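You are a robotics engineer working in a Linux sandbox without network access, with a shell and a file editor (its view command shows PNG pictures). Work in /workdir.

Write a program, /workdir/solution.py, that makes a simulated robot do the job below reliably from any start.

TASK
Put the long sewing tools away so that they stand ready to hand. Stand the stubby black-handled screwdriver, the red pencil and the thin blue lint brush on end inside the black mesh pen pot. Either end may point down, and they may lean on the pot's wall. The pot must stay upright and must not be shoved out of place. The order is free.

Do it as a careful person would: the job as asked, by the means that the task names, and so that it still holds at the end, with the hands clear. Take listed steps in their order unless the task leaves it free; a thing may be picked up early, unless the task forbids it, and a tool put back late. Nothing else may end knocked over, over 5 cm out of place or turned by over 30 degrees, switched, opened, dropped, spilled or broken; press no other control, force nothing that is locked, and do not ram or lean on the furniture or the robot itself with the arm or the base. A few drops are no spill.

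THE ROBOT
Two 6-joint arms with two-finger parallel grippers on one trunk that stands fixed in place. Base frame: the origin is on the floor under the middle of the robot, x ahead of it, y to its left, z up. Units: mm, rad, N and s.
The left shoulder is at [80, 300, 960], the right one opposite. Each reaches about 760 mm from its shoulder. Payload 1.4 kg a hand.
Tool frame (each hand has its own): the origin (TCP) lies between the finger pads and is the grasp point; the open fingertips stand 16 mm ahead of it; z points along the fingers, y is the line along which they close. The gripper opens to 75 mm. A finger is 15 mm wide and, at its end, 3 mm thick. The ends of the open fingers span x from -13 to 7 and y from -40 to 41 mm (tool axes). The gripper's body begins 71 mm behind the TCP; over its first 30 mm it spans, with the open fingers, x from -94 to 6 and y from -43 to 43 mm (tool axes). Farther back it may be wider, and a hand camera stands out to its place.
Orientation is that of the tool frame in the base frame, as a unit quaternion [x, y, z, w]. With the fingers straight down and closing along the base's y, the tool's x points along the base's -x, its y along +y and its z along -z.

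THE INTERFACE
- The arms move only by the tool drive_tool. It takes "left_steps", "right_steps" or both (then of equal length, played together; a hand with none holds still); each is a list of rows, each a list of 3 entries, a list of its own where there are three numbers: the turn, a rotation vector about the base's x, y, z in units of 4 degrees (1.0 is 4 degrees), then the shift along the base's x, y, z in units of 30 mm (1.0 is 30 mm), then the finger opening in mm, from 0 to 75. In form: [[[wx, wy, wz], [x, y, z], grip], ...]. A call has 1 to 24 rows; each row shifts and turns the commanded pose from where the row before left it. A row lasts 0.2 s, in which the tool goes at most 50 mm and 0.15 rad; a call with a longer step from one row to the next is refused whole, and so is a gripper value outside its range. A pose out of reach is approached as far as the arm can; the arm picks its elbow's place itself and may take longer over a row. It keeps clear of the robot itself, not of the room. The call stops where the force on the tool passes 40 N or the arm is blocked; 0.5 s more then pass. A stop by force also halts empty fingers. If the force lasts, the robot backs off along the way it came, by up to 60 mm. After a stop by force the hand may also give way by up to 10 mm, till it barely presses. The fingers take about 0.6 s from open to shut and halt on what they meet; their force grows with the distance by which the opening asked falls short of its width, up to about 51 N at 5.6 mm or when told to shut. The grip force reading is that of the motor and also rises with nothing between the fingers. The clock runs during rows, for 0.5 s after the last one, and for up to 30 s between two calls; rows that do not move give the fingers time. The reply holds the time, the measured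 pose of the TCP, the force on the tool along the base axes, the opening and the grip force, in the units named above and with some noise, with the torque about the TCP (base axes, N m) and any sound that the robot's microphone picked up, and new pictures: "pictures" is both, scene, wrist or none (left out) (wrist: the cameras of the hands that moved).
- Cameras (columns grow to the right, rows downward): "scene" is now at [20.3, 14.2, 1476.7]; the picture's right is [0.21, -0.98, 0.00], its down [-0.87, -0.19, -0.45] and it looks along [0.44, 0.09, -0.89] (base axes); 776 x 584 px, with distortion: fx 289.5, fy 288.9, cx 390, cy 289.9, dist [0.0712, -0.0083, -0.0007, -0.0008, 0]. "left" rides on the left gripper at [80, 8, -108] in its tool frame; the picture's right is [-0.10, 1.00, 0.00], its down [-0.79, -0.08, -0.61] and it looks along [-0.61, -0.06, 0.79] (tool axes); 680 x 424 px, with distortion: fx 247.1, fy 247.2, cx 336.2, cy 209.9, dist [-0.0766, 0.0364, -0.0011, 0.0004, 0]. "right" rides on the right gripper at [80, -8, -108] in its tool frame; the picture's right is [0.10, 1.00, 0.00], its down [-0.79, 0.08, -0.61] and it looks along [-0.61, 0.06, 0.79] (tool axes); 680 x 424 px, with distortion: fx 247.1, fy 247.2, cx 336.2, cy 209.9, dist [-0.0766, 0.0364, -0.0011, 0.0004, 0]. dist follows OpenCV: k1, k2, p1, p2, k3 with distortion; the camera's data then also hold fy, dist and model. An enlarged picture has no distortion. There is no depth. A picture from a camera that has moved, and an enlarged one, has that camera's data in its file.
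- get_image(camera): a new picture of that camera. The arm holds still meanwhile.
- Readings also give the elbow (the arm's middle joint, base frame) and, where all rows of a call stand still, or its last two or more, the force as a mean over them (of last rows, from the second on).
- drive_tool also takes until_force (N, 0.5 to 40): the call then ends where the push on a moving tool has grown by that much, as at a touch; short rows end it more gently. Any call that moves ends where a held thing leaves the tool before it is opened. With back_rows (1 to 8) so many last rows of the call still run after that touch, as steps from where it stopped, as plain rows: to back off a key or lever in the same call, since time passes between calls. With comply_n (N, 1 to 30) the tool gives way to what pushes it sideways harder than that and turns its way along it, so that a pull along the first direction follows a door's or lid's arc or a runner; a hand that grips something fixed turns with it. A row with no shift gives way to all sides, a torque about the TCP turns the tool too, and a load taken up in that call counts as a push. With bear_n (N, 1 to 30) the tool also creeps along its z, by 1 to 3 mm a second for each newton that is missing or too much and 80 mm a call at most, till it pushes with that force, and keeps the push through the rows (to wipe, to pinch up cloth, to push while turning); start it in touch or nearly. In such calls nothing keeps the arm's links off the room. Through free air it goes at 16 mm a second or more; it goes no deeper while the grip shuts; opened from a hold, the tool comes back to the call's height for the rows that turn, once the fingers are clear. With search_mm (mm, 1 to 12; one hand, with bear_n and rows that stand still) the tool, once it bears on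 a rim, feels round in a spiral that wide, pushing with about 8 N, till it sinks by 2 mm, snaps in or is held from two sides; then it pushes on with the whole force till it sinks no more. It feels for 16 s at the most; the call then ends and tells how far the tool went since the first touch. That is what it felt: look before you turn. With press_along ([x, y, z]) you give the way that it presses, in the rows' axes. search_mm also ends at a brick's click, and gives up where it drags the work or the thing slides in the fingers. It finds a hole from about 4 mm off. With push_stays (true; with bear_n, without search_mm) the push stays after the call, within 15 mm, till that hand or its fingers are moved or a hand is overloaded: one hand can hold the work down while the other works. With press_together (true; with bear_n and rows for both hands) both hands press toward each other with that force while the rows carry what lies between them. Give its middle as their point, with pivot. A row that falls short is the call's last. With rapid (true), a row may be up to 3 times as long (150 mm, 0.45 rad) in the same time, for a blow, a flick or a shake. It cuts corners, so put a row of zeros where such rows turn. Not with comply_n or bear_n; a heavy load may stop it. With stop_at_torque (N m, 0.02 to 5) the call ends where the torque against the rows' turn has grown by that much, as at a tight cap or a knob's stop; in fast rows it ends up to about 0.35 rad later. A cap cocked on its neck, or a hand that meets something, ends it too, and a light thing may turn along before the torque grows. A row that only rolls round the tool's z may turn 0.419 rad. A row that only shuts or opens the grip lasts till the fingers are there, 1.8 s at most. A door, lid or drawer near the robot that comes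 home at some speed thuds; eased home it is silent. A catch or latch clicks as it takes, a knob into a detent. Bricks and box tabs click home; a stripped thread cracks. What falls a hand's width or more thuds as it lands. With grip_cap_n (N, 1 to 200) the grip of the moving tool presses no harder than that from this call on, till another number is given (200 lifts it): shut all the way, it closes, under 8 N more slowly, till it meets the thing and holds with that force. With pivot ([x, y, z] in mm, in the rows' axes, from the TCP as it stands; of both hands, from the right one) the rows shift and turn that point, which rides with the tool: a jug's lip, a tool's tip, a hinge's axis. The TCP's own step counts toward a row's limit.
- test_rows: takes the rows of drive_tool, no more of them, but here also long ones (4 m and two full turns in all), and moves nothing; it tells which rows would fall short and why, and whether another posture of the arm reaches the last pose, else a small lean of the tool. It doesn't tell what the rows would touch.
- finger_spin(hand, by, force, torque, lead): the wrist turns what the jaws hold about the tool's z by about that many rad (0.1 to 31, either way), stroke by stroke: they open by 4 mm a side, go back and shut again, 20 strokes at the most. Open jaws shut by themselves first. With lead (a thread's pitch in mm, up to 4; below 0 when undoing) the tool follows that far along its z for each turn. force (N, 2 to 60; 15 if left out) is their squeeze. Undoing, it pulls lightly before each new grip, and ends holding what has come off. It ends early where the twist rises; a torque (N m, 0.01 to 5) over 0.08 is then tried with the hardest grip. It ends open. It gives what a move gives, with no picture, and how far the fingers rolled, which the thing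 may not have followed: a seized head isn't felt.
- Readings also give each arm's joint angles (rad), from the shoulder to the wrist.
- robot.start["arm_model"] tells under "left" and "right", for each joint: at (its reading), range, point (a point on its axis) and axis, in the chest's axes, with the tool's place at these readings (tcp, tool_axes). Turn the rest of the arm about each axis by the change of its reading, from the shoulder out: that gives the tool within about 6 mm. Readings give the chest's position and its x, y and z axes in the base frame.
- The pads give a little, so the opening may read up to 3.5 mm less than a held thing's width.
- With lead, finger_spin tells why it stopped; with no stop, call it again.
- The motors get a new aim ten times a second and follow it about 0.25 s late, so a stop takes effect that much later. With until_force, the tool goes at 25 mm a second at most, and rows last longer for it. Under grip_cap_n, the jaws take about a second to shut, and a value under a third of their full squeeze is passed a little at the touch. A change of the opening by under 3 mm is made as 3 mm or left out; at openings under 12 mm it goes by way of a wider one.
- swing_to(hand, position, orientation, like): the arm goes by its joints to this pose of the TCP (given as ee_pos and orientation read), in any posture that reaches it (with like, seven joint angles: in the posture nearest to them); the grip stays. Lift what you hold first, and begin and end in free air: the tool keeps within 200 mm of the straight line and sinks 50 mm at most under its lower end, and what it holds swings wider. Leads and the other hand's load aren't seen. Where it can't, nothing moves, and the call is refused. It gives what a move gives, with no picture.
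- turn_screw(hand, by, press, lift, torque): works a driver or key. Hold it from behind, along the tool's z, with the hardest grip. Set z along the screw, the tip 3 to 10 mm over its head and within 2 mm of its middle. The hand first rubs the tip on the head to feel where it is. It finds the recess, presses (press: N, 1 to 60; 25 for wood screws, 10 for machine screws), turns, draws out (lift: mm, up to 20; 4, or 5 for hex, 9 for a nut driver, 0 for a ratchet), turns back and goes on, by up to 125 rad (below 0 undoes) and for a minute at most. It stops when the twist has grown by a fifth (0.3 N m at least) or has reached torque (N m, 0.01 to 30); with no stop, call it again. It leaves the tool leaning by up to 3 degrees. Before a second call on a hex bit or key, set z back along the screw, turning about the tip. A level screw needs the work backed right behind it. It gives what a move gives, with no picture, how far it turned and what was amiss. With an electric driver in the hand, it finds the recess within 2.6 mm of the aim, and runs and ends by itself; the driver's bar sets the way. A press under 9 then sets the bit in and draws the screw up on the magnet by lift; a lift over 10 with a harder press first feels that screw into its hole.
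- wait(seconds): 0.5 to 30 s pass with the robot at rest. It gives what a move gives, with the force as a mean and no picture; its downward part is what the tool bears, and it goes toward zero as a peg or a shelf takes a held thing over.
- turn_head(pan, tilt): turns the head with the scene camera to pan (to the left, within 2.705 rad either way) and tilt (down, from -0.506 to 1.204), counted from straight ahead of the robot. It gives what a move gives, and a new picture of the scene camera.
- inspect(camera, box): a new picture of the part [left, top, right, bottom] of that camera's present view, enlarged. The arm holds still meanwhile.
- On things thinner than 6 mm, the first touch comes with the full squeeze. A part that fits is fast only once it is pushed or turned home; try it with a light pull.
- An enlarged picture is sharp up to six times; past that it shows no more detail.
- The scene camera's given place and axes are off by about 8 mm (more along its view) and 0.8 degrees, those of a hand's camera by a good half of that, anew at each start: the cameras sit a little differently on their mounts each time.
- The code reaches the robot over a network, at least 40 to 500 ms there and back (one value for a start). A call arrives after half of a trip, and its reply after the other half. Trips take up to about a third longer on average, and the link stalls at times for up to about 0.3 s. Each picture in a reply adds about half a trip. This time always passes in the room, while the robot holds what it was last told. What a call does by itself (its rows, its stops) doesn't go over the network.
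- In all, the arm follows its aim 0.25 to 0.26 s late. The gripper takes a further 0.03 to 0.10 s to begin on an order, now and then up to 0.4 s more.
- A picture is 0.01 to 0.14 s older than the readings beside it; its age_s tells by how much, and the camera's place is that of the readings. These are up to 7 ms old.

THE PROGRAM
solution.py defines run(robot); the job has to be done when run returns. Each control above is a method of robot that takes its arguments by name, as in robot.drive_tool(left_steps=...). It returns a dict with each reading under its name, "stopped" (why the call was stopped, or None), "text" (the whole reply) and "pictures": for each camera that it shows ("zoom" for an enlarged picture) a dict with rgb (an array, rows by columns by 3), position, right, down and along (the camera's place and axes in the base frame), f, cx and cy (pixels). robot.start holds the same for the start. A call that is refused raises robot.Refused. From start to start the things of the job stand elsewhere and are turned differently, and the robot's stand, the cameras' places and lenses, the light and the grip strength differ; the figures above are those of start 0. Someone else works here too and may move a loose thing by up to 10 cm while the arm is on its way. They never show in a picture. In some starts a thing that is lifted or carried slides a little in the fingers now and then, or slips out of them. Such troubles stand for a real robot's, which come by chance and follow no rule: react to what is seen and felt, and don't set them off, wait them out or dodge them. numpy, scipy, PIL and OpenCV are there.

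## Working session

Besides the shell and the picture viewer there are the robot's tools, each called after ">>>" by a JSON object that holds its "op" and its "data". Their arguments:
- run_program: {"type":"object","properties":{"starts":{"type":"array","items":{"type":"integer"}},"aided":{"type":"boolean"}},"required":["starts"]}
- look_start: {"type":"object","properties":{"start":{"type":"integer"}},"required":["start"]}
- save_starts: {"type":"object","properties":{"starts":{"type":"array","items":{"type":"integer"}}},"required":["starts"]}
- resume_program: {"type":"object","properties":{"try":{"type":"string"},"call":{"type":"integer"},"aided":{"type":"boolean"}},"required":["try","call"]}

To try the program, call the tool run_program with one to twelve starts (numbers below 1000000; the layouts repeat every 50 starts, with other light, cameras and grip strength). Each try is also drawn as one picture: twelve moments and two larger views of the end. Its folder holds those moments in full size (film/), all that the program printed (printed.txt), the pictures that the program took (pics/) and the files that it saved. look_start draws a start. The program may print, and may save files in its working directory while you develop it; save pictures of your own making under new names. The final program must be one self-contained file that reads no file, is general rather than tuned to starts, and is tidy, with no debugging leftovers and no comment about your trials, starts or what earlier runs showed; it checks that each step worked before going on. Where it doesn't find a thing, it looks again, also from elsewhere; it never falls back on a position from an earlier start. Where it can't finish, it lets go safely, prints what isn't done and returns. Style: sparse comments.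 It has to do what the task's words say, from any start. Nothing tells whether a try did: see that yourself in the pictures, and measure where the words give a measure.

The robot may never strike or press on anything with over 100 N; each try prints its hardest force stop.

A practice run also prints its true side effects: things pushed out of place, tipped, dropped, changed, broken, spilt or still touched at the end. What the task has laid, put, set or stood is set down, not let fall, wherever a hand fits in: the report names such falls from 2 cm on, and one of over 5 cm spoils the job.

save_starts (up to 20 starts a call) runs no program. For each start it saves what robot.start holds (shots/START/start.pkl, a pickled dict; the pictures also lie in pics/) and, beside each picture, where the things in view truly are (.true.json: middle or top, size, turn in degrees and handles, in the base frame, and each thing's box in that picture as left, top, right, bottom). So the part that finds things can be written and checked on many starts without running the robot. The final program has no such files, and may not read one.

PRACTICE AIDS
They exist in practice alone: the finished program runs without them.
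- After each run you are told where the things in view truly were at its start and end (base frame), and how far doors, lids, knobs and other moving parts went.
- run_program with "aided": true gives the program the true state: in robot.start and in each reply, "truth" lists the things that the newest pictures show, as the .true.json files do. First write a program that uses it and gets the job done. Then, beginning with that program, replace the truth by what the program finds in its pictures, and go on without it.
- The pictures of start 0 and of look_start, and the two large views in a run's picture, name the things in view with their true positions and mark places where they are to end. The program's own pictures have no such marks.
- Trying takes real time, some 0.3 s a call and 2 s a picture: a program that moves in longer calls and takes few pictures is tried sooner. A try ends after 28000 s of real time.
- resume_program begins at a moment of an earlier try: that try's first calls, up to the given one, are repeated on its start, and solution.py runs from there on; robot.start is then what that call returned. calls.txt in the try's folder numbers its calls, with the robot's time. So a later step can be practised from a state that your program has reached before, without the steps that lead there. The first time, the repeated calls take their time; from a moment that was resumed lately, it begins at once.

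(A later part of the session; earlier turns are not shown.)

```bash
cd /workdir && cat src/b_see.py && cat dev/build.py && cat dev/t4.py && cat dev/tile.py && cat solution.py
```

```text
# ---------------------------------------------------------------- seeing

class View:
    """A picture as maps of colour evidence (-0.5 to 0.5, and 0 where hidden), with its camera."""

    def __init__(self, picture, distance):
        u, _, vt = np.linalg.svd(np.column_stack([picture[k] for k in ("right", "down", "along")]))
        self.camera = Pose(np.array(picture["position"], float), u @ vt)
        self.focal = np.array([picture["f"], picture.get("fy", picture["f"])])
        self.centre = np.array([picture["cx"], picture["cy"]])
        self.dist = picture.get("dist")
        self.maps = self._evidence(picture["rgb"], picture["f"] / distance)
        self.size = np.array(picture["rgb"].shape[1::-1])

    @staticmethod
    def _evidence(rgb, pixels_per_mm):
        image = cv2.GaussianBlur(rgb.astype(np.float32), (0, 0), 0.6)
        reach = int(1.2 * pixels_per_mm + 0.2)
        if reach:  # closes the pot's mesh
            kernel = cv2.getStructuringElement(cv2.MORPH_ELLIPSE, (2 * reach + 1,) * 2)
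            image = cv2.morphologyEx(image, cv2.MORPH_CLOSE, kernel)
        value = image.max(2)
        image /= np.percentile(value, 85)
        r, g, b = np.moveaxis(image, 2, 0)
        red = ramp((r - g - np.maximum(g - b, 0)) / (r + 0.15), 0.1, 0.35)
        blue = ramp((b - r) / (b + 0.15), 0.08, 0.24)
        dark = ramp(image.max(2), 0.68, 0.38) * (1 - red) * (1 - blue)
        return np.dstack([red - 0.5, blue - 0.5, dark - 0.5, np.ones_like(r)]).astype(np.float32)

    def project(self, points):
        q = self.camera.local(points)
        depth = np.maximum(q[..., 2], 1e-3)
        x, y = np.clip(q[..., 0] / depth, -9, 9), np.clip(q[..., 1] / depth, -9, 9)
        if self.dist is not None:
            k1, k2, p1, p2 = self.dist[:4]
            r = np.minimum(x * x + y * y, 3.5)
            gain = 1 + k1 * r + k2 * r * r
            x, y = (x * gain + 2 * p1 * x * y + p2 * (r + 2 * x * x),
                    y * gain + 2 * p2 * x * y + p1 * (r + 2 * y * y))
        return np.stack([x, y], -1) * self.focal + self.centre

    def sample(self, points):
        pixels = self.project(points).astype(np.float32)
        flat = pixels.reshape(len(pixels), -1, 2)
        return cv2.remap(self.maps, flat, None, cv2.INTER_LINEAR).reshape(points.shape[:-1] + (4,))

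    def hide(self, points, margin=2):
        mask = np.zeros(self.maps.shape[:2], np.uint8)
        hull = cv2.convexHull(np.round(self.project(points)).astype(np.int32))
        cv2.fillConvexPoly(mask, hull, 1)
        cv2.polylines(mask, [hull], True, 1, 2 * margin + 1)
        self.maps[mask > 0] = 0

    def hide_hand(self, hand, opening, margin=2):
        for heights in ([16, -14], [-14, -32], [-32, -48, -62]):
            for points in finger_points(opening, heights):
                self.hide(hand.place(points), margin)
        reach = max(47, opening / 2 + 22)
        self.hide(hand.place(grid([-95, 7], [-reach, reach], [-60, -100])), margin)
        self.hide(hand.place(grid([-75, -13], [-31, 31], [-100, -150])), margin)

    def hide_tool(self, tool, rod, margin=3.0):
        around = unit(grid([-1, 0, 1], [-1, 0, 1], [-1, 0, 1]))
        balls = tool.balls(rod)
        for part in np.array_split(balls, 4):
            self.hide((part[:, None, :3] + (part[:, None, 3:] + margin) * around).reshape(-1, 3), 4)


def tool_contrast(view, tool, centres, axes, blur=0.0):
    """For each pose and station: how the station stands out in its colour, whether it is seen, its weight."""
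    parts = []
    for low, high, colour, weight in tool.marks:
        edges = np.linspace(low, high, int((high - low) / (3 + blur)) + 2)
        parts += [(s, colour, weight * (edges[1] - edges[0])) for s in (edges[1:] + edges[:-1]) / 2]
    stations, colours, weights = np.array(parts).T
    radius = np.where(weights > 0, tool.radius(stations), 3.0)[:, None]
    inner = radius * np.array([-0.8, -0.4, 0, 0.4, 0.8])
    outer = (radius + blur + np.array([1.2, 3.5]))
    offsets = np.hstack([inner, outer, -outer])
    middle = centres[:, None] + stations[:, None] * axes[:, None]
    across = unit(np.cross(axes, centres - view.camera.p))
    found = view.sample(middle[:, :, None] + offsets[..., None] * across[:, None, None])
    own = np.take_along_axis(found, colours.astype(int)[None, :, None, None], 3)[..., 0]
    contrast = own[..., :5].mean(2) - np.maximum(own[..., 5:7].mean(2), own[..., 7:].mean(2))
    return contrast, found[..., :5, SEEN].mean(2), weights


def tool_score(view, tool, centres, axes, blur=0.0):
    """About the length, in mm, over which the picture agrees with each pose."""
    contrast, seen, weights = tool_contrast(view, tool, centres, axes, blur)
    return np.where(weights > 0, (contrast - 0.3) * seen, np.maximum(contrast, 0) * seen) @ weights


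def tool_quality(view, tool, rod):
    """Mean contrast of the visible stations, and the share of the tool that they make up."""
    contrast, seen, weights = tool_contrast(view, tool, rod.c[None], rod.d[None])
    shown = seen[0] * np.maximum(weights, 0)
    return contrast[0] @ shown / max(shown.sum(), 1), shown.sum() / np.maximum(weights, 0).sum()


def in_batches(score, rows, size=500):
    return np.concatenate([score(rows[i:i + size]) for i in range(0, len(rows), size)])


def pot_score(view, feet, ups, blur=0.0):
    """Contrast of the rim and of the outline of the base, 1 at best, for each foot point and axis."""
    angles = np.linspace(0, 2 * np.pi, 40, endpoint=False)
    first = unit(np.cross(Y, ups))
    radial = np.cos(angles)[:, None] * first[:, None] + np.sin(angles)[:, None] * np.cross(ups, first)[:, None]
    tangent = np.cross(ups[:, None], radial)
    total = 0
    for height, is_rim in ((94.7, True), (4.0, False)):
        middle = (feet + height * ups)[:, None] + 38.7 * radial
        normal = unit(np.cross(tangent, middle - view.camera.p))
        sideways = (normal * radial).sum(2, keepdims=True)
        normal = normal * np.sign(sideways)
        half = np.hypot(1.9 * sideways, 3.6 * (normal * ups[:, None]).sum(2, keepdims=True))
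        beyond = half + blur + np.array([1.0, 2.5])
        if is_rim:
            offsets = np.concatenate([half * np.array([-0.7, -0.25, 0.25, 0.7]), beyond, -beyond], 2)
        else:
            steps = blur + np.array([0.7, 1.5, 2.5, 4.0])
            offsets = np.concatenate([half - steps, half + steps], 2)
        dark = view.sample(middle[:, :, None] + offsets[..., None] * normal[:, :, None])[..., DARK]
        total = total + (dark[..., :4].mean(2) - dark[..., 4:].mean(2)).mean(1) * (0.6 if is_rim else 0.4)
    return total


def fit_mount(view, hand, opening):
    """How far the hand's camera sits from its stated place (tool axes), from the outline of the fingers."""
    z = np.linspace(14, -40, 16)
    edge, out = [], []
    for sign in (-1, 1):
        edge += [np.column_stack([FINGER_FRONT + 0 * z, sign * (opening / 2 + finger_thickness(z)), z]),
                 np.column_stack([finger_back(z), sign * opening / 2 + 0 * z, z])[:12],
                 np.tile([FINGER_FRONT, sign * (opening / 2 + 1), FINGER_END], (4, 1))]
        out += [np.tile(sign * Y, (16, 1)), np.tile(-sign * Y, (12, 1)), np.tile([0.8, 0, 0.6], (4, 1))]
    edge, out = np.vstack(edge), np.vstack(out)

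    def score(rows, steps):
        probes = edge[:, None] + np.concatenate([-steps, steps])[:, None] * out[:, None]
        dark = view.sample(hand.place(probes - rows[:, None, None]))[..., DARK]
        return (dark[..., :len(steps)].mean(2) - dark[..., len(steps):].mean(2)).mean(1)

    rows = grid(span(14, 2), span(14, 2), span(14, 2))
    start = rows[in_batches(lambda r: score(r, np.array([1.0, 2.5, 4.0])), rows).argmax()]
    return maximise(lambda r: score(r, np.array([0.4, 1.0, 1.8])), start, [2, 1, 2])
import glob,sys
src=''.join(open(f).read() for f in sorted(glob.glob('/workdir/src/*.py')))
open('/workdir/dev/core.py','w').write(src)
if len(sys.argv)>1:
    open('/workdir/solution.py','w').write(src+''.join('\n\n'+open(f).read() for f in sys.argv[1:] if f!='final'))
from core import *
import pickle
from tile import tile
np.set_printoptions(precision=1,suppress=True)
def hp(r,s): return Pose(np.array(r[s+'_ee_pos']),Rotation.from_quat(r[s+'_orientation']).as_matrix())
ims=[]
for fn in('runs/004_start21/log.pkl','runs/004_start4/log.pkl'):
  for tag,r in pickle.load(open(fn,'rb')):
    for n,c in r.get('pictures',{}).items():
        if n not in SIDES: continue
        v=View(c,200);h=hp(r,n);m,s=fit_mount(v,h,r[n+'_width']);print(tag,n,m,round(s,2),h.local(v.camera.p))
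        if tag in('w5right','w10left'):
            v.camera=v.camera.shifted(h.R@m);v.hide_hand(h,r[n+'_width'],0)
            im=c['rgb'][...,::-1].copy();e=cv2.Canny((v.maps[...,3]*255).astype(np.uint8),50,100);im[e>0]=(0,255,0);ims.append(im[150:,130:550])
tile(ims,2,840)
import sys,cv2,numpy as np,os
def tile(files,cols,w,out='dev/t.png',labels=None):
    ims=[]
    for i,f in enumerate(files):
        im=cv2.imread(f) if isinstance(f,str) else f
        s=w/im.shape[1];im=cv2.resize(im,None,fx=s,fy=s,interpolation=cv2.INTER_AREA if s<1 else cv2.INTER_CUBIC)
        lab=labels[i] if labels else (os.path.basename(f)[:-4] if isinstance(f,str) else str(i))
        cv2.putText(im,lab,(4,16),0,0.5,(0,0,255),1,cv2.LINE_AA);ims.append(im)
    rows=[]
    for r in range(0,len(ims),cols):
        g=ims[r:r+cols];h=max(i.shape[0] for i in g)
        row=np.zeros((h,w*cols,3),np.uint8)
        for k,i in enumerate(g): row[:i.shape[0],k*w:k*w+i.shape[1]]=i[:,:w]
        rows.append(row)
    cv2.imwrite(out,np.vstack(rows))
if __name__=='__main__':
    tile(sys.argv[3:],int(sys.argv[1]),int(sys.argv[2]))
import numpy as np
from scipy.spatial.transform import Rotation as Rot
def rv(v): return Rot.from_rotvec(v).as_matrix()
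def unit(v):
    v=np.asarray(v,float); return v/np.linalg.norm(v)
X,Y,Z=np.eye(3)
UP,FORE,WR=264.0,np.hypot(245,60),74.0
BEND=np.arctan2(60,245)
TCP=np.array([44.0,0,166.3])
R0=np.array([[0,0,1],[0,1,0],[-1,0,0.]])
LO=np.array([-2.5,-1.536,0.035,-1.536,-1.536,-2.059]);HI=np.array([2.5,2.059,3.054,1.536,1.536,2.059])
def base(side): return np.array([60,300 if side=='left' else -300,960.])
def fk(side,q,pts=False):
    A=rv(Z*q[0]);s=base(side)+A@[20,0,0]
    A=A@rv(Y*q[1]);e=s+A@[0,0,UP]
    A=A@rv(Y*(q[2]-np.pi/2));w=e+A@[245,0,60]
    A=A@rv(Y*q[3]);v=w+A@[WR,0,0]
    R=A@rv(Z*q[4])@rv(X*q[5])@R0
    if pts: return v+R@TCP,R,[s,e,w,v]
    return v+R@TCP,R
def ik(side,p,R):
    v=p-R@TCP-base(side)
    yaw=np.arctan2(v[1],v[0]);B=rv(-Z*yaw)@R@R0.T
    z=B[:,0]
    sd=np.arcsin(np.clip(z[1],-1,1));pitch=np.arctan2(-z[2],z[0])
    M=rv(-Z*sd)@rv(-Y*pitch)@B
    roll=np.arctan2(M[2,1],M[1,1])
    r=np.hypot(v[0],v[1])-20-WR*np.cos(pitch);h=v[2]+WR*np.sin(pitch)
    d=np.hypot(r,h)
    if d>=UP+FORE or d<30: return None
    q2=np.arctan2(r,h)-np.arccos((UP**2+d*d-FORE**2)/(2*UP*d))
    q4=np.arccos((d*d-UP**2-FORE**2)/(2*UP*FORE))+BEND
    return np.array([yaw,q2,q4,pitch-(q2+q4-np.pi/2),sd,roll])
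def margin(side,p,R):
    q=ik(side,p,R)
    if q is None: return -1
    return min((q-LO).min(),(HI-q).min(),q[2]-BEND-0.2)
def grasp_R(d,pitch,side_tilt=0):
    # d: horizontal direction of tool +x; pitch>0: fingers point toward d
    d=unit(d);y=np.cross(-Z,d)
    return rv(d*side_tilt)@np.column_stack([d,y,-Z])@rv(Y*pitch)
import pickle
np.set_printoptions(precision=2,suppress=True)
D=np.radians
LOG=[]
def pose(r,s): return np.array(r[s+'_ee_pos']),Rot.from_quat(r[s+'_orientation']).as_matrix()
def hd(a): return np.array([np.cos(D(a)),np.sin(D(a)),0])
class B:
    def __init__(s,robot):
        s.robot=robot;s.last=robot.start;s.cmd={h:pose(robot.start,h) for h in('left','right')};LOG.append(('start',robot.start))
    def rec(s,tag,r):
        if 'left_ee_pos' in r: s.last=r
        else: r={**{k:v for k,v in s.last.items() if k not in('pictures','truth')},**r}
        LOG.append((tag,r));return r
    def go(s,h,p,R,g=75,pics=None,tag='',**k2):
        p=np.array(p,float);p0,R0_=s.cmd[h];q0=ik(h,p0,R0_);q1=ik(h,p,R)
        n=int(np.ceil(max(np.abs(q1-q0).max()/0.08,np.linalg.norm(p-p0)/30,1)))
        rows=[];pp,RR=p0,R0_
        for k in range(1,n+1):
            a,B=fk(h,q0+(q1-q0)*k/n)
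            rows.append([list(Rot.from_matrix(B@RR.T).as_rotvec()/D(4)),list((a-pp)/30),g]);pp,RR=a,B
        while rows:
            kw={h+'_steps':rows[:24]};rows=rows[24:]
            if pics and not rows: kw['pictures']=pics
            r=s.robot.drive_tool(**kw,**k2)
        s.cmd[h]=(p,R);s.rec(tag,r);a,B=pose(r,h)
        print(tag,h,'at',a,'err',a-p,np.degrees(Rot.from_matrix(B@R.T).as_rotvec()),r[h+'_ft_force'],r[h+'_width'],r['stopped'],r['t'])
        return r
    def zoom(s,c,name,P,half,tag):
        v=np.array(P)-c['position'];z=v@c['along']
        u=c['cx']+c['f']*(v@c['right'])/z;w=c['cy']+c['f']*(v@c['down'])/z;h=half*c['f']/z
        H,W=c['rgb'].shape[:2]
        return s.rec(tag,s.robot.inspect(camera=name,box=[int(max(0,u-h)),int(max(0,w-h*H/W)),int(min(W,u+h)),int(min(H,w+h*H/W))]))
def run(robot):
    b=B(robot);T={t['name']:t for t in robot.start['truth']}
    for h,sg in(('left',1),('right',-1)): b.go(h,[300,420*sg,1000],grasp_R(hd(180+20*sg),D(-10)),tag='park')
    c=b.rec('head',robot.turn_head(pan=0,tilt=0.95))['pictures']['scene']
    p=np.array([350,0,1100.])
    R=rv([0.4765, 1.7098, -1.8202])
    b.go('left',p,R,g=0,tag='side');b.zoom(c,'scene',p+R@[-10,0,-50],170,'side0');b.zoom(c,'scene',p+R@[-10,0,-10],70,'side0b')
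    R=rv([1.298, 0.7323, -0.6144])
    for g in(0,40):
        b.go('left',p,R,g=g,tag='front');b.zoom(c,'scene',p+R@[-10,0,-50],170,f'front{g}')
    b.zoom(c,'scene',p+R@[-10,0,-10],70,'front40b')
    # touch tests
    R=grasp_R(hd(85),D(25))
    b.go('left',[470,330,1000],R,g=30,tag='over')
    b.go('left',[470,330,835],R,g=30,tag='low')
    for k in range(14):
        r=robot.drive_tool(left_steps=[[[0,0,0],[0,0,-4/30],30]]);print(835-4*(k+1),r['left_ee_pos'],r['left_ft_force'],r['stopped'])
        if r['left_ft_force'][2]>15: break
    r=robot.drive_tool(left_steps=[[[0,0,0],[0,0,4*(k+1)/30/2],30]]*2);print(r['left_ee_pos'],r['left_ft_force'])
    for uf in(2,4):
        r=robot.drive_tool(left_steps=[[[0,0,0],[0,0,-4/30],30]]*15,until_force=uf);print(uf,r['left_ee_pos'],r['left_ft_force'],r['stopped'],r['t'])
        r=robot.drive_tool(left_steps=[[[0,0,0],[0,0,0],30]]*2);print(r['left_ee_pos'],r['left_ft_force'])
        r=robot.drive_tool(left_steps=[[[0,0,0],[0,0,15/30],30]]*2);print(r['left_ee_pos'],r['left_ft_force'])
    pickle.dump(LOG,open('log.pkl','wb'))
```

```bash
cd /workdir && ls runs runs/004_start4 runs/004_start4/pics && python3 - <<'E'
import pickle
L=pickle.load(open('runs/004_start4/log.pkl','rb'))
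for tag,r in L:
    print(tag,{k:(v['rgb'].shape,round(v['f'])) for k,v in r.get('pictures',{}).items()},[ (t['name']) for t in r.get('truth',[])][:30] if tag in('zl',) else '')
print(L[0][1]['truth'][:4])
print([k for k in L[2][1]])
print(L[2][1]['text'])
E
cat dev/e1.py; cat dev/ls.py; python3 dev/ls.py
```

```text
runs:
003_start4
004_start21
004_start4
005_start4

runs/004_start4:
calls.txt
film
film.png
log.pkl
pics
printed.txt
solution.py

runs/004_start4/pics:
000_left.json
000_left.png
000_right.json
000_right.png
000_scene.json
000_scene.png
003_scene.json
003_scene.png
004_zoom.json
004_zoom.png
005_zoom.json
005_zoom.png
006_zoom.json
006_zoom.png
007_zoom.json
007_zoom.png
008_zoom.json
008_zoom.png
009_zoom.json
009_zoom.png
010_right.json
010_right.png
012_right.json
012_right.png
013_right.json
013_right.png
017_right.json
017_right.png
018_right.json
018_right.png
019_right.json
019_right.png
022_left.json
022_left.png
024_left.json
024_left.png
025_left.json
025_left.png
029_left.json
029_left.png
030_left.json
030_left.png
031_left.json
031_left.png
start {'scene': ((584, 776, 3), 302), 'right': ((424, 680, 3), 247), 'left': ((424, 680, 3), 247)} 
park {} 
park {} 
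head {'scene': ((584, 776, 3), 302)} 
zl {'zoom': ((584, 776, 3), 1219)} ['stubby screwdriver', 'pen pot', 'pencil', 'lint brush', 'marking chalk', 'marking chalk']
zr {'zoom': ((584, 776, 3), 1220)} 
stubby screwdriver {'zoom': ((584, 776, 3), 3147)} 
pen pot {'zoom': ((584, 776, 3), 3143)} 
pencil {'zoom': ((584, 776, 3), 3047)} 
lint brush {'zoom': ((584, 776, 3), 3147)} 
w0right {'right': ((424, 680, 3), 247)} 
w1right {'right': ((424, 680, 3), 247)} 
w2right {'right': ((424, 680, 3), 247)} 
w3right {'right': ((424, 680, 3), 247)} 
w4right {'right': ((424, 680, 3), 247)} 
w5right {'right': ((424, 680, 3), 247)} 
park {} 
w6left {'left': ((424, 680, 3), 247)} 
w7left {'left': ((424, 680, 3), 247)} 
w8left {'left': ((424, 680, 3), 247)} 
w9left {'left': ((424, 680, 3), 247)} 
w10left {'left': ((424, 680, 3), 247)} 
w11left {'left': ((424, 680, 3), 247)} 
park {} 
[{'name': 'stubby screwdriver', 'centre': [472.0, -187.0, 796.0], 'size': [95.0, 36.0, 33.0], 'yaw': -23.0, 'tilt': 0, 'foot_top_z': [780.0, 813.0], 'handles': [[448.0, -177.0, 796.0]]}, {'name': 'pen pot', 'centre': [509.0, -20.0, 829.0], 'size': [80.0, 80.0, 98.0], 'yaw': 97.0, 'tilt': 0, 'foot_top_z': [780.0, 878.0]}, {'name': 'pencil', 'centre': [377.0, 217.0, 784.0], 'size': [172.0, 8.0, 8.0], 'yaw': 97.0, 'tilt': 0, 'foot_top_z': [780.0, 788.0]}, {'name': 'lint brush', 'centre': [441.0, -108.0, 784.0], 'size': [118.0, 10.0, 8.0], 'yaw': 11.0, 'tilt': 0, 'foot_top_z': [780.0, 788.0]}]
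['stopped', 'text', 't', 'left_ee_pos', 'left_orientation', 'left_ft_force', 'left_torque', 'left_width', 'left_grasp_force', 'left_joint angles', 'left_elbow', 'right_ee_pos', 'right_orientation', 'right_ft_force', 'right_torque', 'right_width', 'right_grasp_force', 'right_joint angles', 'right_elbow', "right joints allow a turn about the tool's z of", 'chest position', 'chest axes', 'head pan, tilt', 'truth', 'pictures']
t: 4.2
left_ee_pos: [302.5, 420.4, 998.6]
left_orientation: [-0.174, 0.981, 0.017, 0.086]
left_ft_force: [2.9, 0.3, 1.1]
left_torque: [-0.02, -0.02, 0.01]
left_width: 74.9
left_grasp_force: 0.1
left_joint angles: [-0.454, 0.003, 0.0, 1.733, 1.232, 1.557, -0.101]
left_elbow: [79.2, 309.0, 1224.1]
right_ee_pos: [302.8, -422.6, 998.7]
right_orientation: [0.173, 0.981, -0.018, 0.083]
right_ft_force: [4.0, -0.9, 2.2]
right_torque: [-0.1, -0.03, -0.09]
right_width: 74.9
right_grasp_force: 0.1
right_joint angles: [-0.457, 0.01, 0.0, 1.726, 1.236, 1.56, -0.106]
right_elbow: [80.9, -310.0, 1223.7]
right joints allow a turn about the tool's z of: [2.269, -2.094]
chest position: [-0.1, 0.0, 959.9]
chest axes: [[1.0, 0.0, 0.0], [0.0, 1.0, 0.0], [0.0, 0.0, 1.0]]
head pan, tilt: [0.386, 1.168]
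from truecam import *
for i in range(16):
    st=pickle.load(open(f'shots/{i}/start.pkl','rb'))
    for cam in('scene','left','right'):
        c=st['pictures'][cam];T=json.load(open(f'shots/{i}/pics/000_{cam}.true.json'))['things']
        f=fit(c,T,verbose=(i==4 and cam!='scene'))
        if f is None or f[3]<4: continue
        print(i,cam,'rot',np.degrees(Rot.from_matrix(f[0]@camR(c).T).as_rotvec()),'pos',f[1]-c['position'],'res %.2f n %d'%f[2:])
import pickle,json
for i in range(30):
    s=pickle.load(open(f'shots/{i}/start.pkl','rb'))
    T=json.load(open(f'shots/{i}/pics/000_scene.true.json'))['things']
    print(i,s['head pan, tilt'],s['left_ee_pos'],s['right_ee_pos'],s['chest position'], s['pictures']['scene']['rgb'].shape, s['pictures']['scene']['f'])
    for t in T:
        if t['name'] in('stubby screwdriver','pen pot','pencil','lint brush'):
            print('    ',t['name'],t['centre'],t['size'],t['yaw'],t['foot_top_z'])
    print('      others',[ (t['name'],t['centre'][:2]) for t in T if t['name'] not in('stubby screwdriver','pen pot','pencil','lint brush')])
0 [0.211, 1.101] [396.6, 300.2, 885.2] [398.5, -300.0, 884.8] [-0.1, -0.0, 959.9] (584, 776, 3) 289.5
     stubby screwdriver [485.0, -168.0, 796.0] [95.0, 36.0, 33.0] 155.0 [780.0, 813.0]
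     pen pot [579.0, 34.0, 829.0] [80.0, 80.0, 98.0] -174.0 [780.0, 878.0]
     pencil [679.0, 232.0, 784.0] [172.0, 8.0, 8.0] -98.0 [780.0, 788.0]
     lint brush [643.0, -74.0, 784.0] [118.0, 10.0, 8.0] -87.0 [780.0, 788.0]
      others [('marking chalk', [771.0, 289.0]), ('marking chalk', [774.0, 361.0]), ('calico swatch', [774.0, -133.0]), ('cotton swatch', [783.0, 147.0])]
1 [0.209, 0.953] [398.2, 302.9, 885.4] [393.7, -299.5, 884.0] [-0.2, -0.1, 960.0] (584, 776, 3) 306.9
     stubby screwdriver [471.0, -261.0, 796.0] [95.0, 36.0, 33.0] -167.0 [780.0, 813.0]
     pen pot [487.0, 118.0, 829.0] [80.0, 80.0, 98.0] 53.0 [780.0, 878.0]
     pencil [584.0, 270.0, 784.0] [172.0, 8.0, 8.0] 62.0 [780.0, 788.0]
     lint brush [500.0, -125.0, 784.0] [118.0, 10.0, 8.0] -23.0 [780.0, 788.0]
      others [('marking chalk', [724.0, 311.0]), ('marking chalk', [721.0, 239.0]), ('calico swatch', [724.0, -183.0]), ('cotton swatch', [733.0, 97.0]), ('denim swatch', [723.0, -44.0])]
2 [-0.154, 1.049] [398.8, 302.9, 885.1] [396.9, -300.5, 884.4] [-0.1, -0.2, 960.1] (584, 776, 3) 361.7
     stubby screwdriver [497.0, -67.0, 796.0] [95.0, 36.0, 33.0] -67.0 [780.0, 813.0]
     pen pot [639.0, 21.0, 829.0] [80.0, 80.0, 98.0] -15.0 [780.0, 878.0]
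     pencil [640.0, 196.0, 784.0] [172.0, 8.0, 8.0] -100.0 [780.0, 788.0]
     lint brush [628.0, -268.0, 784.0] [118.0, 10.0, 8.0] -98.0 [780.0, 788.0]
      others [('marking chalk', [774.0, 311.0]), ('marking chalk', [771.0, 239.0]), ('calico swatch', [774.0, -183.0]), ('cotton swatch', [783.0, 97.0])]
3 [-0.206, 0.949] [398.0, 302.7, 885.2] [397.6, -300.1, 884.2] [0.0, 0.1, 960.3] (584, 776, 3) 305.7
     stubby screwdriver [430.0, 2.0, 796.0] [95.0, 36.0, 33.0] 39.0 [780.0, 813.0]
     pen pot [587.0, -31.0, 829.0] [80.0, 80.0, 98.0] -113.0 [780.0, 878.0]
     pencil [516.0, 232.0, 784.0] [172.0, 8.0, 8.0] 118.0 [780.0, 788.0]
     lint brush [592.0, -202.0, 784.0] [118.0, 10.0, 8.0] -177.0 [780.0, 788.0]
      others [('marking chalk', [721.0, 289.0]), ('marking chalk', [724.0, 361.0]), ('calico swatch', [724.0, -133.0]), ('cotton swatch', [733.0, 147.0])]
4 [0.386, 1.168] [399.5, 300.4, 885.4] [397.6, -300.0, 884.5] [-0.1, 0.0, 959.9] (584, 776, 3) 302.1
     stubby screwdriver [472.0, -187.0, 796.0] [95.0, 36.0, 33.0] -23.0 [780.0, 813.0]
     pen pot [509.0, -20.0, 829.0] [80.0, 80.0, 98.0] 97.0 [780.0, 878.0]
     pencil [377.0, 217.0, 784.0] [172.0, 8.0, 8.0] 97.0 [780.0, 788.0]
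     lint brush [441.0, -108.0, 784.0] [118.0, 10.0, 8.0] 11.0 [780.0, 788.0]
      others [('marking chalk', [671.0, 289.0]), ('marking chalk', [674.0, 361.0]), ('calico swatch', [674.0, -133.0]), ('cotton swatch', [683.0, 147.0]), ('empty parts tray', [790.0, 320.0]), ('front machine bobbin cover', [796.0, -402.0]), ('bobbin', [797.0, -400.0]), ('denim swatch', [673.0, 6.0]), ('front machine threader grip', [826.0, -378.0]), ('front machine take-up lever', [791.0, -419.0]), ('front machine needle bar', [830.0, -400.0])]
5 [0.04, 0.841] [394.0, 303.0, 890.2] [397.7, -299.6, 884.3] [0.1, -0.1, 960.1] (584, 776, 3) 330.0
     stubby screwdriver [489.0, -121.0, 796.0] [95.0, 36.0, 33.0] -44.0 [780.0, 813.0]
     pen pot [462.0, 56.0, 829.0] [80.0, 80.0, 98.0] -172.0 [780.0, 878.0]
     pencil [558.0, 299.0, 784.0] [172.0, 8.0, 8.0] 150.0 [780.0, 788.0]
     lint brush [619.0, -159.0, 784.0] [118.0, 10.0, 8.0] -114.0 [780.0, 788.0]
      others [('marking chalk', [724.0, 311.0]), ('marking chalk', [721.0, 239.0]), ('calico swatch', [724.0, -183.0]), ('cotton swatch', [733.0, 97.0]), ('denim swatch', [723.0, -44.0])]
6 [0.058, 1.084] [397.5, 302.9, 885.0] [397.2, -303.1, 884.0] [0.1, -0.1, 959.8] (584, 776, 3) 382.1
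     stubby screwdriver [428.0, -104.0, 796.0] [95.0, 36.0, 33.0] 159.0 [780.0, 813.0]
     pen pot [474.0, 10.0, 829.0] [80.0, 80.0, 98.0] 67.0 [780.0, 878.0]
     pencil [570.0, 207.0, 784.0] [172.0, 8.0, 8.0] -8.0 [780.0, 788.0]
     lint brush [606.0, -69.0, 784.0] [118.0, 10.0, 8.0] 99.0 [780.0, 788.0]
      others [('marking chalk', [724.0, 311.0]), ('marking chalk', [721.0, 239.0]), ('calico swatch', [724.0, -183.0]), ('cotton swatch', [733.0, 97.0]), ('denim swatch', [723.0, -44.0])]
7 [-0.01, 0.873] [398.2, 299.6, 885.7] [397.6, -300.0, 884.2] [-0.0, -0.0, 960.0] (584, 776, 3) 378.8
     stubby screwdriver [505.0, -228.0, 796.0] [95.0, 36.0, 33.0] 34.0 [780.0, 813.0]
     pen pot [462.0, -2.0, 829.0] [80.0, 80.0, 98.0] -152.0 [780.0, 878.0]
     pencil [485.0, 261.0, 784.0] [172.0, 8.0, 8.0] -90.0 [780.0, 788.0]
     lint brush [600.0, -188.0, 784.0] [118.0, 10.0, 8.0] -117.0 [780.0, 788.0]
      others [('marking chalk', [724.0, 311.0]), ('marking chalk', [721.0, 239.0]), ('calico swatch', [724.0, -183.0]), ('cotton swatch', [733.0, 97.0]), ('denim swatch', [723.0, -44.0])]
8 [-0.112, 0.906] [396.8, 297.5, 885.5] [398.3, -298.8, 884.5] [-0.0, 0.0, 959.7] (584, 776, 3) 280.5
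     stubby screwdriver [486.0, -179.0, 796.0] [95.0, 36.0, 33.0] -68.0 [780.0, 813.0]
     pen pot [634.0, -71.0, 829.0] [80.0, 80.0, 98.0] 51.0 [780.0, 878.0]
     pencil [551.0, 113.0, 784.0] [172.0, 8.0, 8.0] 2.0 [780.0, 788.0]
     lint brush [578.0, -303.0, 784.0] [118.0, 10.0, 8.0] -174.0 [780.0, 788.0]
      others [('marking chalk', [774.0, 261.0]), ('calico swatch', [774.0, -233.0]), ('marking chalk', [771.0, 189.0]), ('denim swatch', [773.0, -94.0])]
9 [-0.002, 0.909] [398.1, 298.4, 884.9] [396.4, -299.5, 884.3] [-0.1, 0.0, 960.1] (584, 776, 3) 289.6
     stubby screwdriver [461.0, -279.0, 796.0] [95.0, 36.0, 33.0] 18.0 [780.0, 813.0]
     pen pot [497.0, -35.0, 829.0] [80.0, 80.0, 98.0] 7.0 [780.0, 878.0]
     pencil [630.0, 289.0, 784.0] [172.0, 8.0, 8.0] -123.0 [780.0, 788.0]
     lint brush [529.0, -137.0, 784.0] [118.0, 10.0, 8.0] -12.0 [780.0, 788.0]
      others [('marking chalk', [724.0, 311.0]), ('marking chalk', [721.0, 239.0]), ('calico swatch', [724.0, -183.0]), ('cotton swatch', [733.0, 97.0]), ('denim swatch', [723.0, -44.0])]
10 [0.044, 0.883] [397.1, 299.4, 885.4] [398.8, -303.0, 884.1] [-0.1, -0.0, 959.9] (584, 776, 3) 291.4
     stubby screwdriver [427.0, -267.0, 796.0] [95.0, 36.0, 33.0] -78.0 [780.0, 813.0]
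     pen pot [496.0, 78.0, 829.0] [80.0, 80.0, 98.0] -37.0 [780.0, 878.0]
     pencil [534.0, 206.0, 784.0] [172.0, 8.0, 8.0] -29.0 [780.0, 788.0]
     lint brush [566.0, -286.0, 784.0] [118.0, 10.0, 8.0] -152.0 [780.0, 788.0]
      others [('marking chalk', [724.0, 311.0]), ('marking chalk', [721.0, 239.0]), ('calico swatch', [724.0, -183.0]), ('cotton swatch', [733.0, 97.0]), ('denim swatch', [723.0, -44.0])]
11 [0.099, 1.002] [393.8, 298.3, 887.2] [397.0, -299.0, 884.6] [-0.0, 0.1, 960.0] (584, 776, 3) 363.7
     stubby screwdriver [603.0, -177.0, 796.0] [95.0, 36.0, 33.0] 47.0 [780.0, 813.0]
     pen pot [620.0, -67.0, 829.0] [80.0, 80.0, 98.0] -106.0 [780.0, 878.0]
     pencil [503.0, 39.0, 784.0] [172.0, 8.0, 8.0] 21.0 [780.0, 788.0]
     lint brush [512.0, -203.0, 784.0] [118.0, 10.0, 8.0] 87.0 [780.0, 788.0]
      others [('marking chalk', [774.0, 261.0]), ('calico swatch', [774.0, -233.0]), ('marking chalk', [771.0, 189.0]), ('denim swatch', [773.0, -94.0])]
12 [0.19, 1.018] [398.0, 303.0, 884.8] [397.0, -303.3, 884.1] [0.1, -0.0, 960.1] (584, 776, 3) 342.7
     stubby screwdriver [480.0, -65.0, 796.0] [95.0, 36.0, 33.0] 92.0 [780.0, 813.0]
     pen pot [584.0, 13.0, 829.0] [80.0, 80.0, 98.0] -87.0 [780.0, 878.0]
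     pencil [541.0, 280.0, 784.0] [172.0, 8.0, 8.0] 15.0 [780.0, 788.0]
     lint brush [635.0, -230.0, 784.0] [118.0, 10.0, 8.0] 111.0 [780.0, 788.0]
      others [('marking chalk', [774.0, 311.0]), ('marking chalk', [771.0, 239.0]), ('calico swatch', [774.0, -183.0])]
13 [0.019, 0.833] [399.5, 300.7, 886.0] [398.0, -298.4, 884.8] [-0.2, -0.0, 960.3] (584, 776, 3) 352.2
     stubby screwdriver [403.0, -227.0, 796.0] [95.0, 36.0, 33.0] 74.0 [780.0, 813.0]
     pen pot [505.0, -79.0, 829.0] [80.0, 80.0, 98.0] -101.0 [780.0, 878.0]
     pencil [534.0, 197.0, 784.0] [172.0, 8.0, 8.0] -85.0 [780.0, 788.0]
     lint brush [509.0, -311.0, 784.0] [118.0, 10.0, 8.0] -75.0 [780.0, 788.0]
      others [('marking chalk', [674.0, 261.0]), ('calico swatch', [674.0, -233.0]), ('marking chalk', [671.0, 189.0]), ('denim swatch', [673.0, -94.0]), ('cotton swatch', [683.0, 47.0]), ('empty parts tray', [790.0, 220.0]), ('front machine bobbin cover', [796.0, -502.0]), ('bobbin', [797.0, -500.0])]
14 [-0.351, 1.082] [398.6, 300.1, 885.2] [285.0, -577.6, 887.8] [-0.1, -0.1, 960.1] (584, 776, 3) 337.4
     stubby screwdriver [488.0, -309.0, 796.0] [95.0, 36.0, 33.0] 153.0 [780.0, 813.0]
     pen pot [488.0, -48.0, 829.0] [80.0, 80.0, 98.0] -32.0 [780.0, 878.0]
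     pencil [543.0, 178.0, 784.0] [172.0, 8.0, 8.0] 28.0 [780.0, 788.0]
     lint brush [603.0, -207.0, 784.0] [118.0, 10.0, 8.0] -30.0 [780.0, 788.0]
      others [('marking chalk', [774.0, 261.0]), ('marking chalk', [771.0, 189.0])]
15 [-0.199, 1.121] [397.7, 299.8, 885.9] [397.7, -301.9, 884.4] [0.1, 0.0, 960.0] (584, 776, 3) 293.8
     stubby screwdriver [514.0, -191.0, 796.0] [95.0, 36.0, 33.0] -82.0 [780.0, 813.0]
     pen pot [458.0, 15.0, 829.0] [80.0, 80.0, 98.0] -72.0 [780.0, 878.0]
     pencil [635.0, 152.0, 784.0] [172.0, 8.0, 8.0] 96.0 [780.0, 788.0]
     lint brush [582.0, -32.0, 784.0] [118.0, 10.0, 8.0] 34.0 [780.0, 788.0]
      others [('marking chalk', [724.0, 311.0]), ('marking chalk', [721.0, 239.0]), ('calico swatch', [724.0, -183.0]), ('cotton swatch', [733.0, 97.0]), ('denim swatch', [723.0, -44.0])]
16 [0.098, 1.025] [398.3, 299.5, 884.6] [397.2, -299.4, 884.2] [0.0, -0.1, 959.9] (584, 776, 3) 289.3
     stubby screwdriver [436.0, -175.0, 796.0] [95.0, 36.0, 33.0] 135.0 [780.0, 813.0]
     pen pot [536.0, 39.0, 829.0] [80.0, 80.0, 98.0] -164.0 [780.0, 878.0]
     pencil [387.0, 126.0, 784.0] [172.0, 8.0, 8.0] -50.0 [780.0, 788.0]
     lint brush [564.0, -215.0, 784.0] [118.0, 10.0, 8.0] -100.0 [780.0, 788.0]
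      others [('marking chalk', [674.0, 311.0]), ('marking chalk', [671.0, 239.0]), ('calico swatch', [674.0, -183.0]), ('cotton swatch', [683.0, 97.0]), ('denim swatch', [673.0, -44.0]), ('empty parts tray', [790.0, 270.0]), ('front machine bobbin cover', [796.0, -452.0]), ('front machine threader grip', [826.0, -428.0])]
17 [-0.063, 0.82] [397.9, 303.0, 885.1] [397.0, -299.7, 884.1] [-0.2, 0.1, 960.0] (584, 776, 3) 354.4
     stubby screwdriver [642.0, -203.0, 796.0] [95.0, 36.0, 33.0] -10.0 [780.0, 813.0]
     pen pot [583.0, 41.0, 829.0] [80.0, 80.0, 98.0] -169.0 [780.0, 878.0]
     pencil [613.0, 261.0, 784.0] [172.0, 8.0, 8.0] 171.0 [780.0, 788.0]
     lint brush [512.0, -107.0, 784.0] [118.0, 10.0, 8.0] 169.0 [780.0, 788.0]
      others [('marking chalk', [771.0, 289.0]), ('marking chalk', [774.0, 361.0]), ('calico swatch', [774.0, -133.0]), ('cotton swatch', [783.0, 147.0])]
18 [-0.208, 1.063] [397.7, 299.2, 884.3] [399.1, -301.1, 884.9] [-0.1, 0.1, 959.9] (584, 776, 3) 348.8
     stubby screwdriver [400.0, -232.0, 796.0] [95.0, 36.0, 33.0] 9.0 [780.0, 813.0]
     pen pot [437.0, 152.0, 829.0] [80.0, 80.0, 98.0] 55.0 [780.0, 878.0]
     pencil [553.0, 273.0, 784.0] [172.0, 8.0, 8.0] -151.0 [780.0, 788.0]
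     lint brush [517.0, -20.0, 784.0] [118.0, 10.0, 8.0] -97.0 [780.0, 788.0]
      others [('marking chalk', [671.0, 289.0]), ('marking chalk', [674.0, 361.0]), ('calico swatch', [674.0, -133.0]), ('cotton swatch', [683.0, 147.0]), ('empty parts tray', [790.0, 320.0]), ('bobbin', [797.0, -400.0]), ('denim swatch', [673.0, 6.0]), ('front machine threader grip', [826.0, -378.0]), ('front machine needle bar', [830.0, -400.0]), ('tweezers leg', [808.0, -486.0])]
19 [0.061, 1.04] [396.7, 301.0, 884.9] [396.9, -298.5, 884.7] [0.1, 0.1, 960.1] (584, 776, 3) 280.6
     stubby screwdriver [511.0, -203.0, 796.0] [95.0, 36.0, 33.0] 91.0 [780.0, 813.0]
     pen pot [526.0, 15.0, 829.0] [80.0, 80.0, 98.0] 71.0 [780.0, 878.0]
     pencil [558.0, 219.0, 784.0] [172.0, 8.0, 8.0] -179.0 [780.0, 788.0]
     lint brush [583.0, -262.0, 784.0] [118.0, 10.0, 8.0] -53.0 [780.0, 788.0]
      others [('marking chalk', [724.0, 311.0]), ('marking chalk', [721.0, 239.0]), ('calico swatch', [724.0, -183.0]), ('cotton swatch', [733.0, 97.0]), ('denim swatch', [723.0, -44.0])]
20 [0.15, 1.101] [397.5, 300.7, 885.7] [398.1, -299.4, 884.4] [-0.1, 0.2, 960.2] (584, 776, 3) 339.1
     stubby screwdriver [454.0, -129.0, 796.0] [95.0, 36.0, 33.0] 98.0 [780.0, 813.0]
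     pen pot [490.0, 110.0, 829.0] [80.0, 80.0, 98.0] 159.0 [780.0, 878.0]
     pencil [555.0, 269.0, 784.0] [172.0, 8.0, 8.0] -127.0 [780.0, 788.0]
     lint brush [600.0, -116.0, 784.0] [118.0, 10.0, 8.0] 123.0 [780.0, 788.0]
      others [('marking chalk', [724.0, 311.0]), ('marking chalk', [721.0, 239.0]), ('calico swatch', [724.0, -183.0]), ('cotton swatch', [733.0, 97.0]), ('denim swatch', [723.0, -44.0])]
21 [-0.086, 1.044] [397.7, 299.5, 885.4] [397.0, -299.7, 884.3] [0.1, -0.0, 959.9] (584, 776, 3) 319.3
     stubby screwdriver [431.0, -132.0, 796.0] [95.0, 36.0, 33.0] 49.0 [780.0, 813.0]
     pen pot [467.0, -16.0, 829.0] [80.0, 80.0, 98.0] -11.0 [780.0, 878.0]
     pencil [461.0, 200.0, 784.0] [172.0, 8.0, 8.0] -94.0 [780.0, 788.0]
     lint brush [500.0, -256.0, 784.0] [118.0, 10.0, 8.0] -144.0 [780.0, 788.0]
      others [('marking chalk', [674.0, 311.0]), ('marking chalk', [671.0, 239.0]), ('calico swatch', [674.0, -183.0]), ('cotton swatch', [683.0, 97.0]), ('denim swatch', [673.0, -44.0]), ('empty parts tray', [790.0, 270.0]), ('front machine threader grip', [826.0, -428.0])]
22 [0.072, 1.038] [397.2, 297.5, 885.0] [397.9, -302.6, 884.5] [-0.0, 0.0, 960.2] (584, 776, 3) 361.9
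     stubby screwdriver [428.0, -263.0, 796.0] [95.0, 36.0, 33.0] -41.0 [780.0, 813.0]
     pen pot [510.0, -15.0, 829.0] [80.0, 80.0, 98.0] -92.0 [780.0, 878.0]
     pencil [471.0, 272.0, 784.0] [172.0, 8.0, 8.0] 117.0 [780.0, 788.0]
     lint brush [589.0, -109.0, 784.0] [118.0, 10.0, 8.0] -81.0 [780.0, 788.0]
      others [('marking chalk', [724.0, 311.0]), ('marking chalk', [721.0, 239.0]), ('calico swatch', [724.0, -183.0]), ('cotton swatch', [733.0, 97.0]), ('denim swatch', [723.0, -44.0])]
23 [-0.033, 0.932] [398.4, 299.1, 886.3] [397.4, -301.1, 884.4] [-0.0, 0.1, 959.9] (584, 776, 3) 341.9
     stubby screwdriver [473.0, -128.0, 796.0] [95.0, 36.0, 33.0] 101.0 [780.0, 813.0]
     pen pot [589.0, -90.0, 829.0] [80.0, 80.0, 98.0] 122.0 [780.0, 878.0]
     pencil [576.0, 369.0, 784.0] [172.0, 8.0, 8.0] -48.0 [780.0, 788.0]
     lint brush [558.0, -232.0, 784.0] [118.0, 10.0, 8.0] 79.0 [780.0, 788.0]
      others [('marking chalk', [721.0, 289.0]), ('marking chalk', [724.0, 361.0]), ('cotton swatch', [733.0, 147.0]), ('calico swatch', [724.0, -133.0]), ('denim swatch', [723.0, 6.0])]
24 [-0.126, 0.949] [397.4, 303.6, 885.3] [399.1, -302.5, 885.0] [0.0, -0.1, 960.0] (584, 776, 3) 376.8
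     stubby screwdriver [388.0, -265.0, 796.0] [95.0, 36.0, 33.0] 54.0 [780.0, 813.0]
     pen pot [544.0, 67.0, 829.0] [80.0, 80.0, 98.0] -156.0 [780.0, 878.0]
     pencil [416.0, 73.0, 784.0] [172.0, 8.0, 8.0] -78.0 [780.0, 788.0]
     lint brush [513.0, -265.0, 784.0] [118.0, 10.0, 8.0] -116.0 [780.0, 788.0]
      others [('marking chalk', [674.0, 311.0]), ('marking chalk', [671.0, 239.0]), ('calico swatch', [674.0, -183.0]), ('cotton swatch', [683.0, 97.0]), ('denim swatch', [673.0, -44.0]), ('empty parts tray', [790.0, 270.0]), ('front machine threader grip', [826.0, -428.0])]
25 [0.168, 1.103] [397.3, 300.1, 885.4] [397.5, -302.5, 884.4] [0.0, 0.2, 960.0] (584, 776, 3) 341.7
     stubby screwdriver [449.0, -68.0, 796.0] [95.0, 36.0, 33.0] -46.0 [780.0, 813.0]
     pen pot [544.0, 53.0, 829.0] [80.0, 80.0, 98.0] -89.0 [780.0, 878.0]
     pencil [459.0, 208.0, 784.0] [172.0, 8.0, 8.0] 98.0 [780.0, 788.0]
     lint brush [461.0, -182.0, 784.0] [118.0, 10.0, 8.0] -177.0 [780.0, 788.0]
      others [('marking chalk', [671.0, 289.0]), ('marking chalk', [674.0, 361.0]), ('calico swatch', [674.0, -133.0]), ('cotton swatch', [683.0, 147.0]), ('empty parts tray', [790.0, 320.0]), ('front machine bobbin cover', [796.0, -402.0]), ('bobbin', [797.0, -400.0]), ('denim swatch', [673.0, 6.0]), ('front machine threader grip', [826.0, -378.0]), ('front machine take-up lever', [791.0, -419.0]), ('front machine needle bar', [830.0, -400.0]), ('tweezers leg', [808.0, -486.0])]
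26 [-0.079, 0.962] [397.5, 299.8, 885.3] [397.5, -299.4, 884.1] [-0.1, 0.1, 959.9] (584, 776, 3) 346.1
     stubby screwdriver [659.0, -91.0, 796.0] [95.0, 36.0, 33.0] 122.0 [780.0, 813.0]
     pen pot [499.0, 25.0, 829.0] [80.0, 80.0, 98.0] 61.0 [780.0, 878.0]
     pencil [626.0, 211.0, 784.0] [172.0, 8.0, 8.0] -115.0 [780.0, 788.0]
     lint brush [606.0, -213.0, 784.0] [118.0, 10.0, 8.0] -166.0 [780.0, 788.0]
      others [('marking chalk', [771.0, 289.0]), ('marking chalk', [774.0, 361.0]), ('calico swatch', [774.0, -133.0]), ('cotton swatch', [783.0, 147.0])]
27 [-0.244, 0.937] [397.2, 299.4, 885.0] [396.7, -302.6, 884.4] [0.0, -0.1, 960.1] (584, 776, 3) 387.6
     stubby screwdriver [583.0, -243.0, 796.0] [95.0, 36.0, 33.0] 169.0 [780.0, 813.0]
     pen pot [555.0, -11.0, 829.0] [80.0, 80.0, 98.0] 92.0 [780.0, 878.0]
     pencil [602.0, 130.0, 784.0] [172.0, 8.0, 8.0] -133.0 [780.0, 788.0]
     lint brush [665.0, -235.0, 784.0] [118.0, 10.0, 8.0] 100.0 [780.0, 788.0]
      others [('marking chalk', [774.0, 311.0]), ('marking chalk', [771.0, 239.0]), ('calico swatch', [774.0, -183.0]), ('cotton swatch', [783.0, 97.0])]
28 [-0.298, 1.131] [397.1, 299.3, 885.2] [397.9, -302.8, 884.5] [0.0, -0.3, 959.9] (584, 776, 3) 347.6
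     stubby screwdriver [425.0, -271.0, 796.0] [95.0, 36.0, 33.0] -141.0 [780.0, 813.0]
     pen pot [394.0, -50.0, 829.0] [80.0, 80.0, 98.0] 169.0 [780.0, 878.0]
     pencil [442.0, 164.0, 784.0] [172.0, 8.0, 8.0] 90.0 [780.0, 788.0]
     lint brush [572.0, -338.0, 784.0] [118.0, 10.0, 8.0] -123.0 [780.0, 788.0]
      others [('marking chalk', [674.0, 261.0]), ('calico swatch', [674.0, -233.0]), ('marking chalk', [671.0, 189.0]), ('denim swatch', [673.0, -94.0]), ('cotton swatch', [683.0, 47.0]), ('empty parts tray', [790.0, 220.0]), ('front machine bobbin cover', [796.0, -502.0])]
29 [-0.12, 0.789] [397.5, 300.8, 885.2] [398.1, -299.6, 884.1] [-0.0, 0.0, 959.9] (584, 776, 3) 352.5
     stubby screwdriver [455.0, -12.0, 796.0] [95.0, 36.0, 33.0] -3.0 [780.0, 813.0]
     pen pot [593.0, -5.0, 829.0] [80.0, 80.0, 98.0] -116.0 [780.0, 878.0]
     pencil [488.0, 283.0, 784.0] [172.0, 8.0, 8.0] 18.0 [780.0, 788.0]
     lint brush [560.0, -202.0, 784.0] [118.0, 10.0, 8.0] 79.0 [780.0, 788.0]
      others [('marking chalk', [724.0, 311.0]), ('marking chalk', [721.0, 239.0]), ('calico swatch', [724.0, -183.0]), ('cotton swatch', [733.0, 97.0]), ('denim swatch', [723.0, -44.0])]
```

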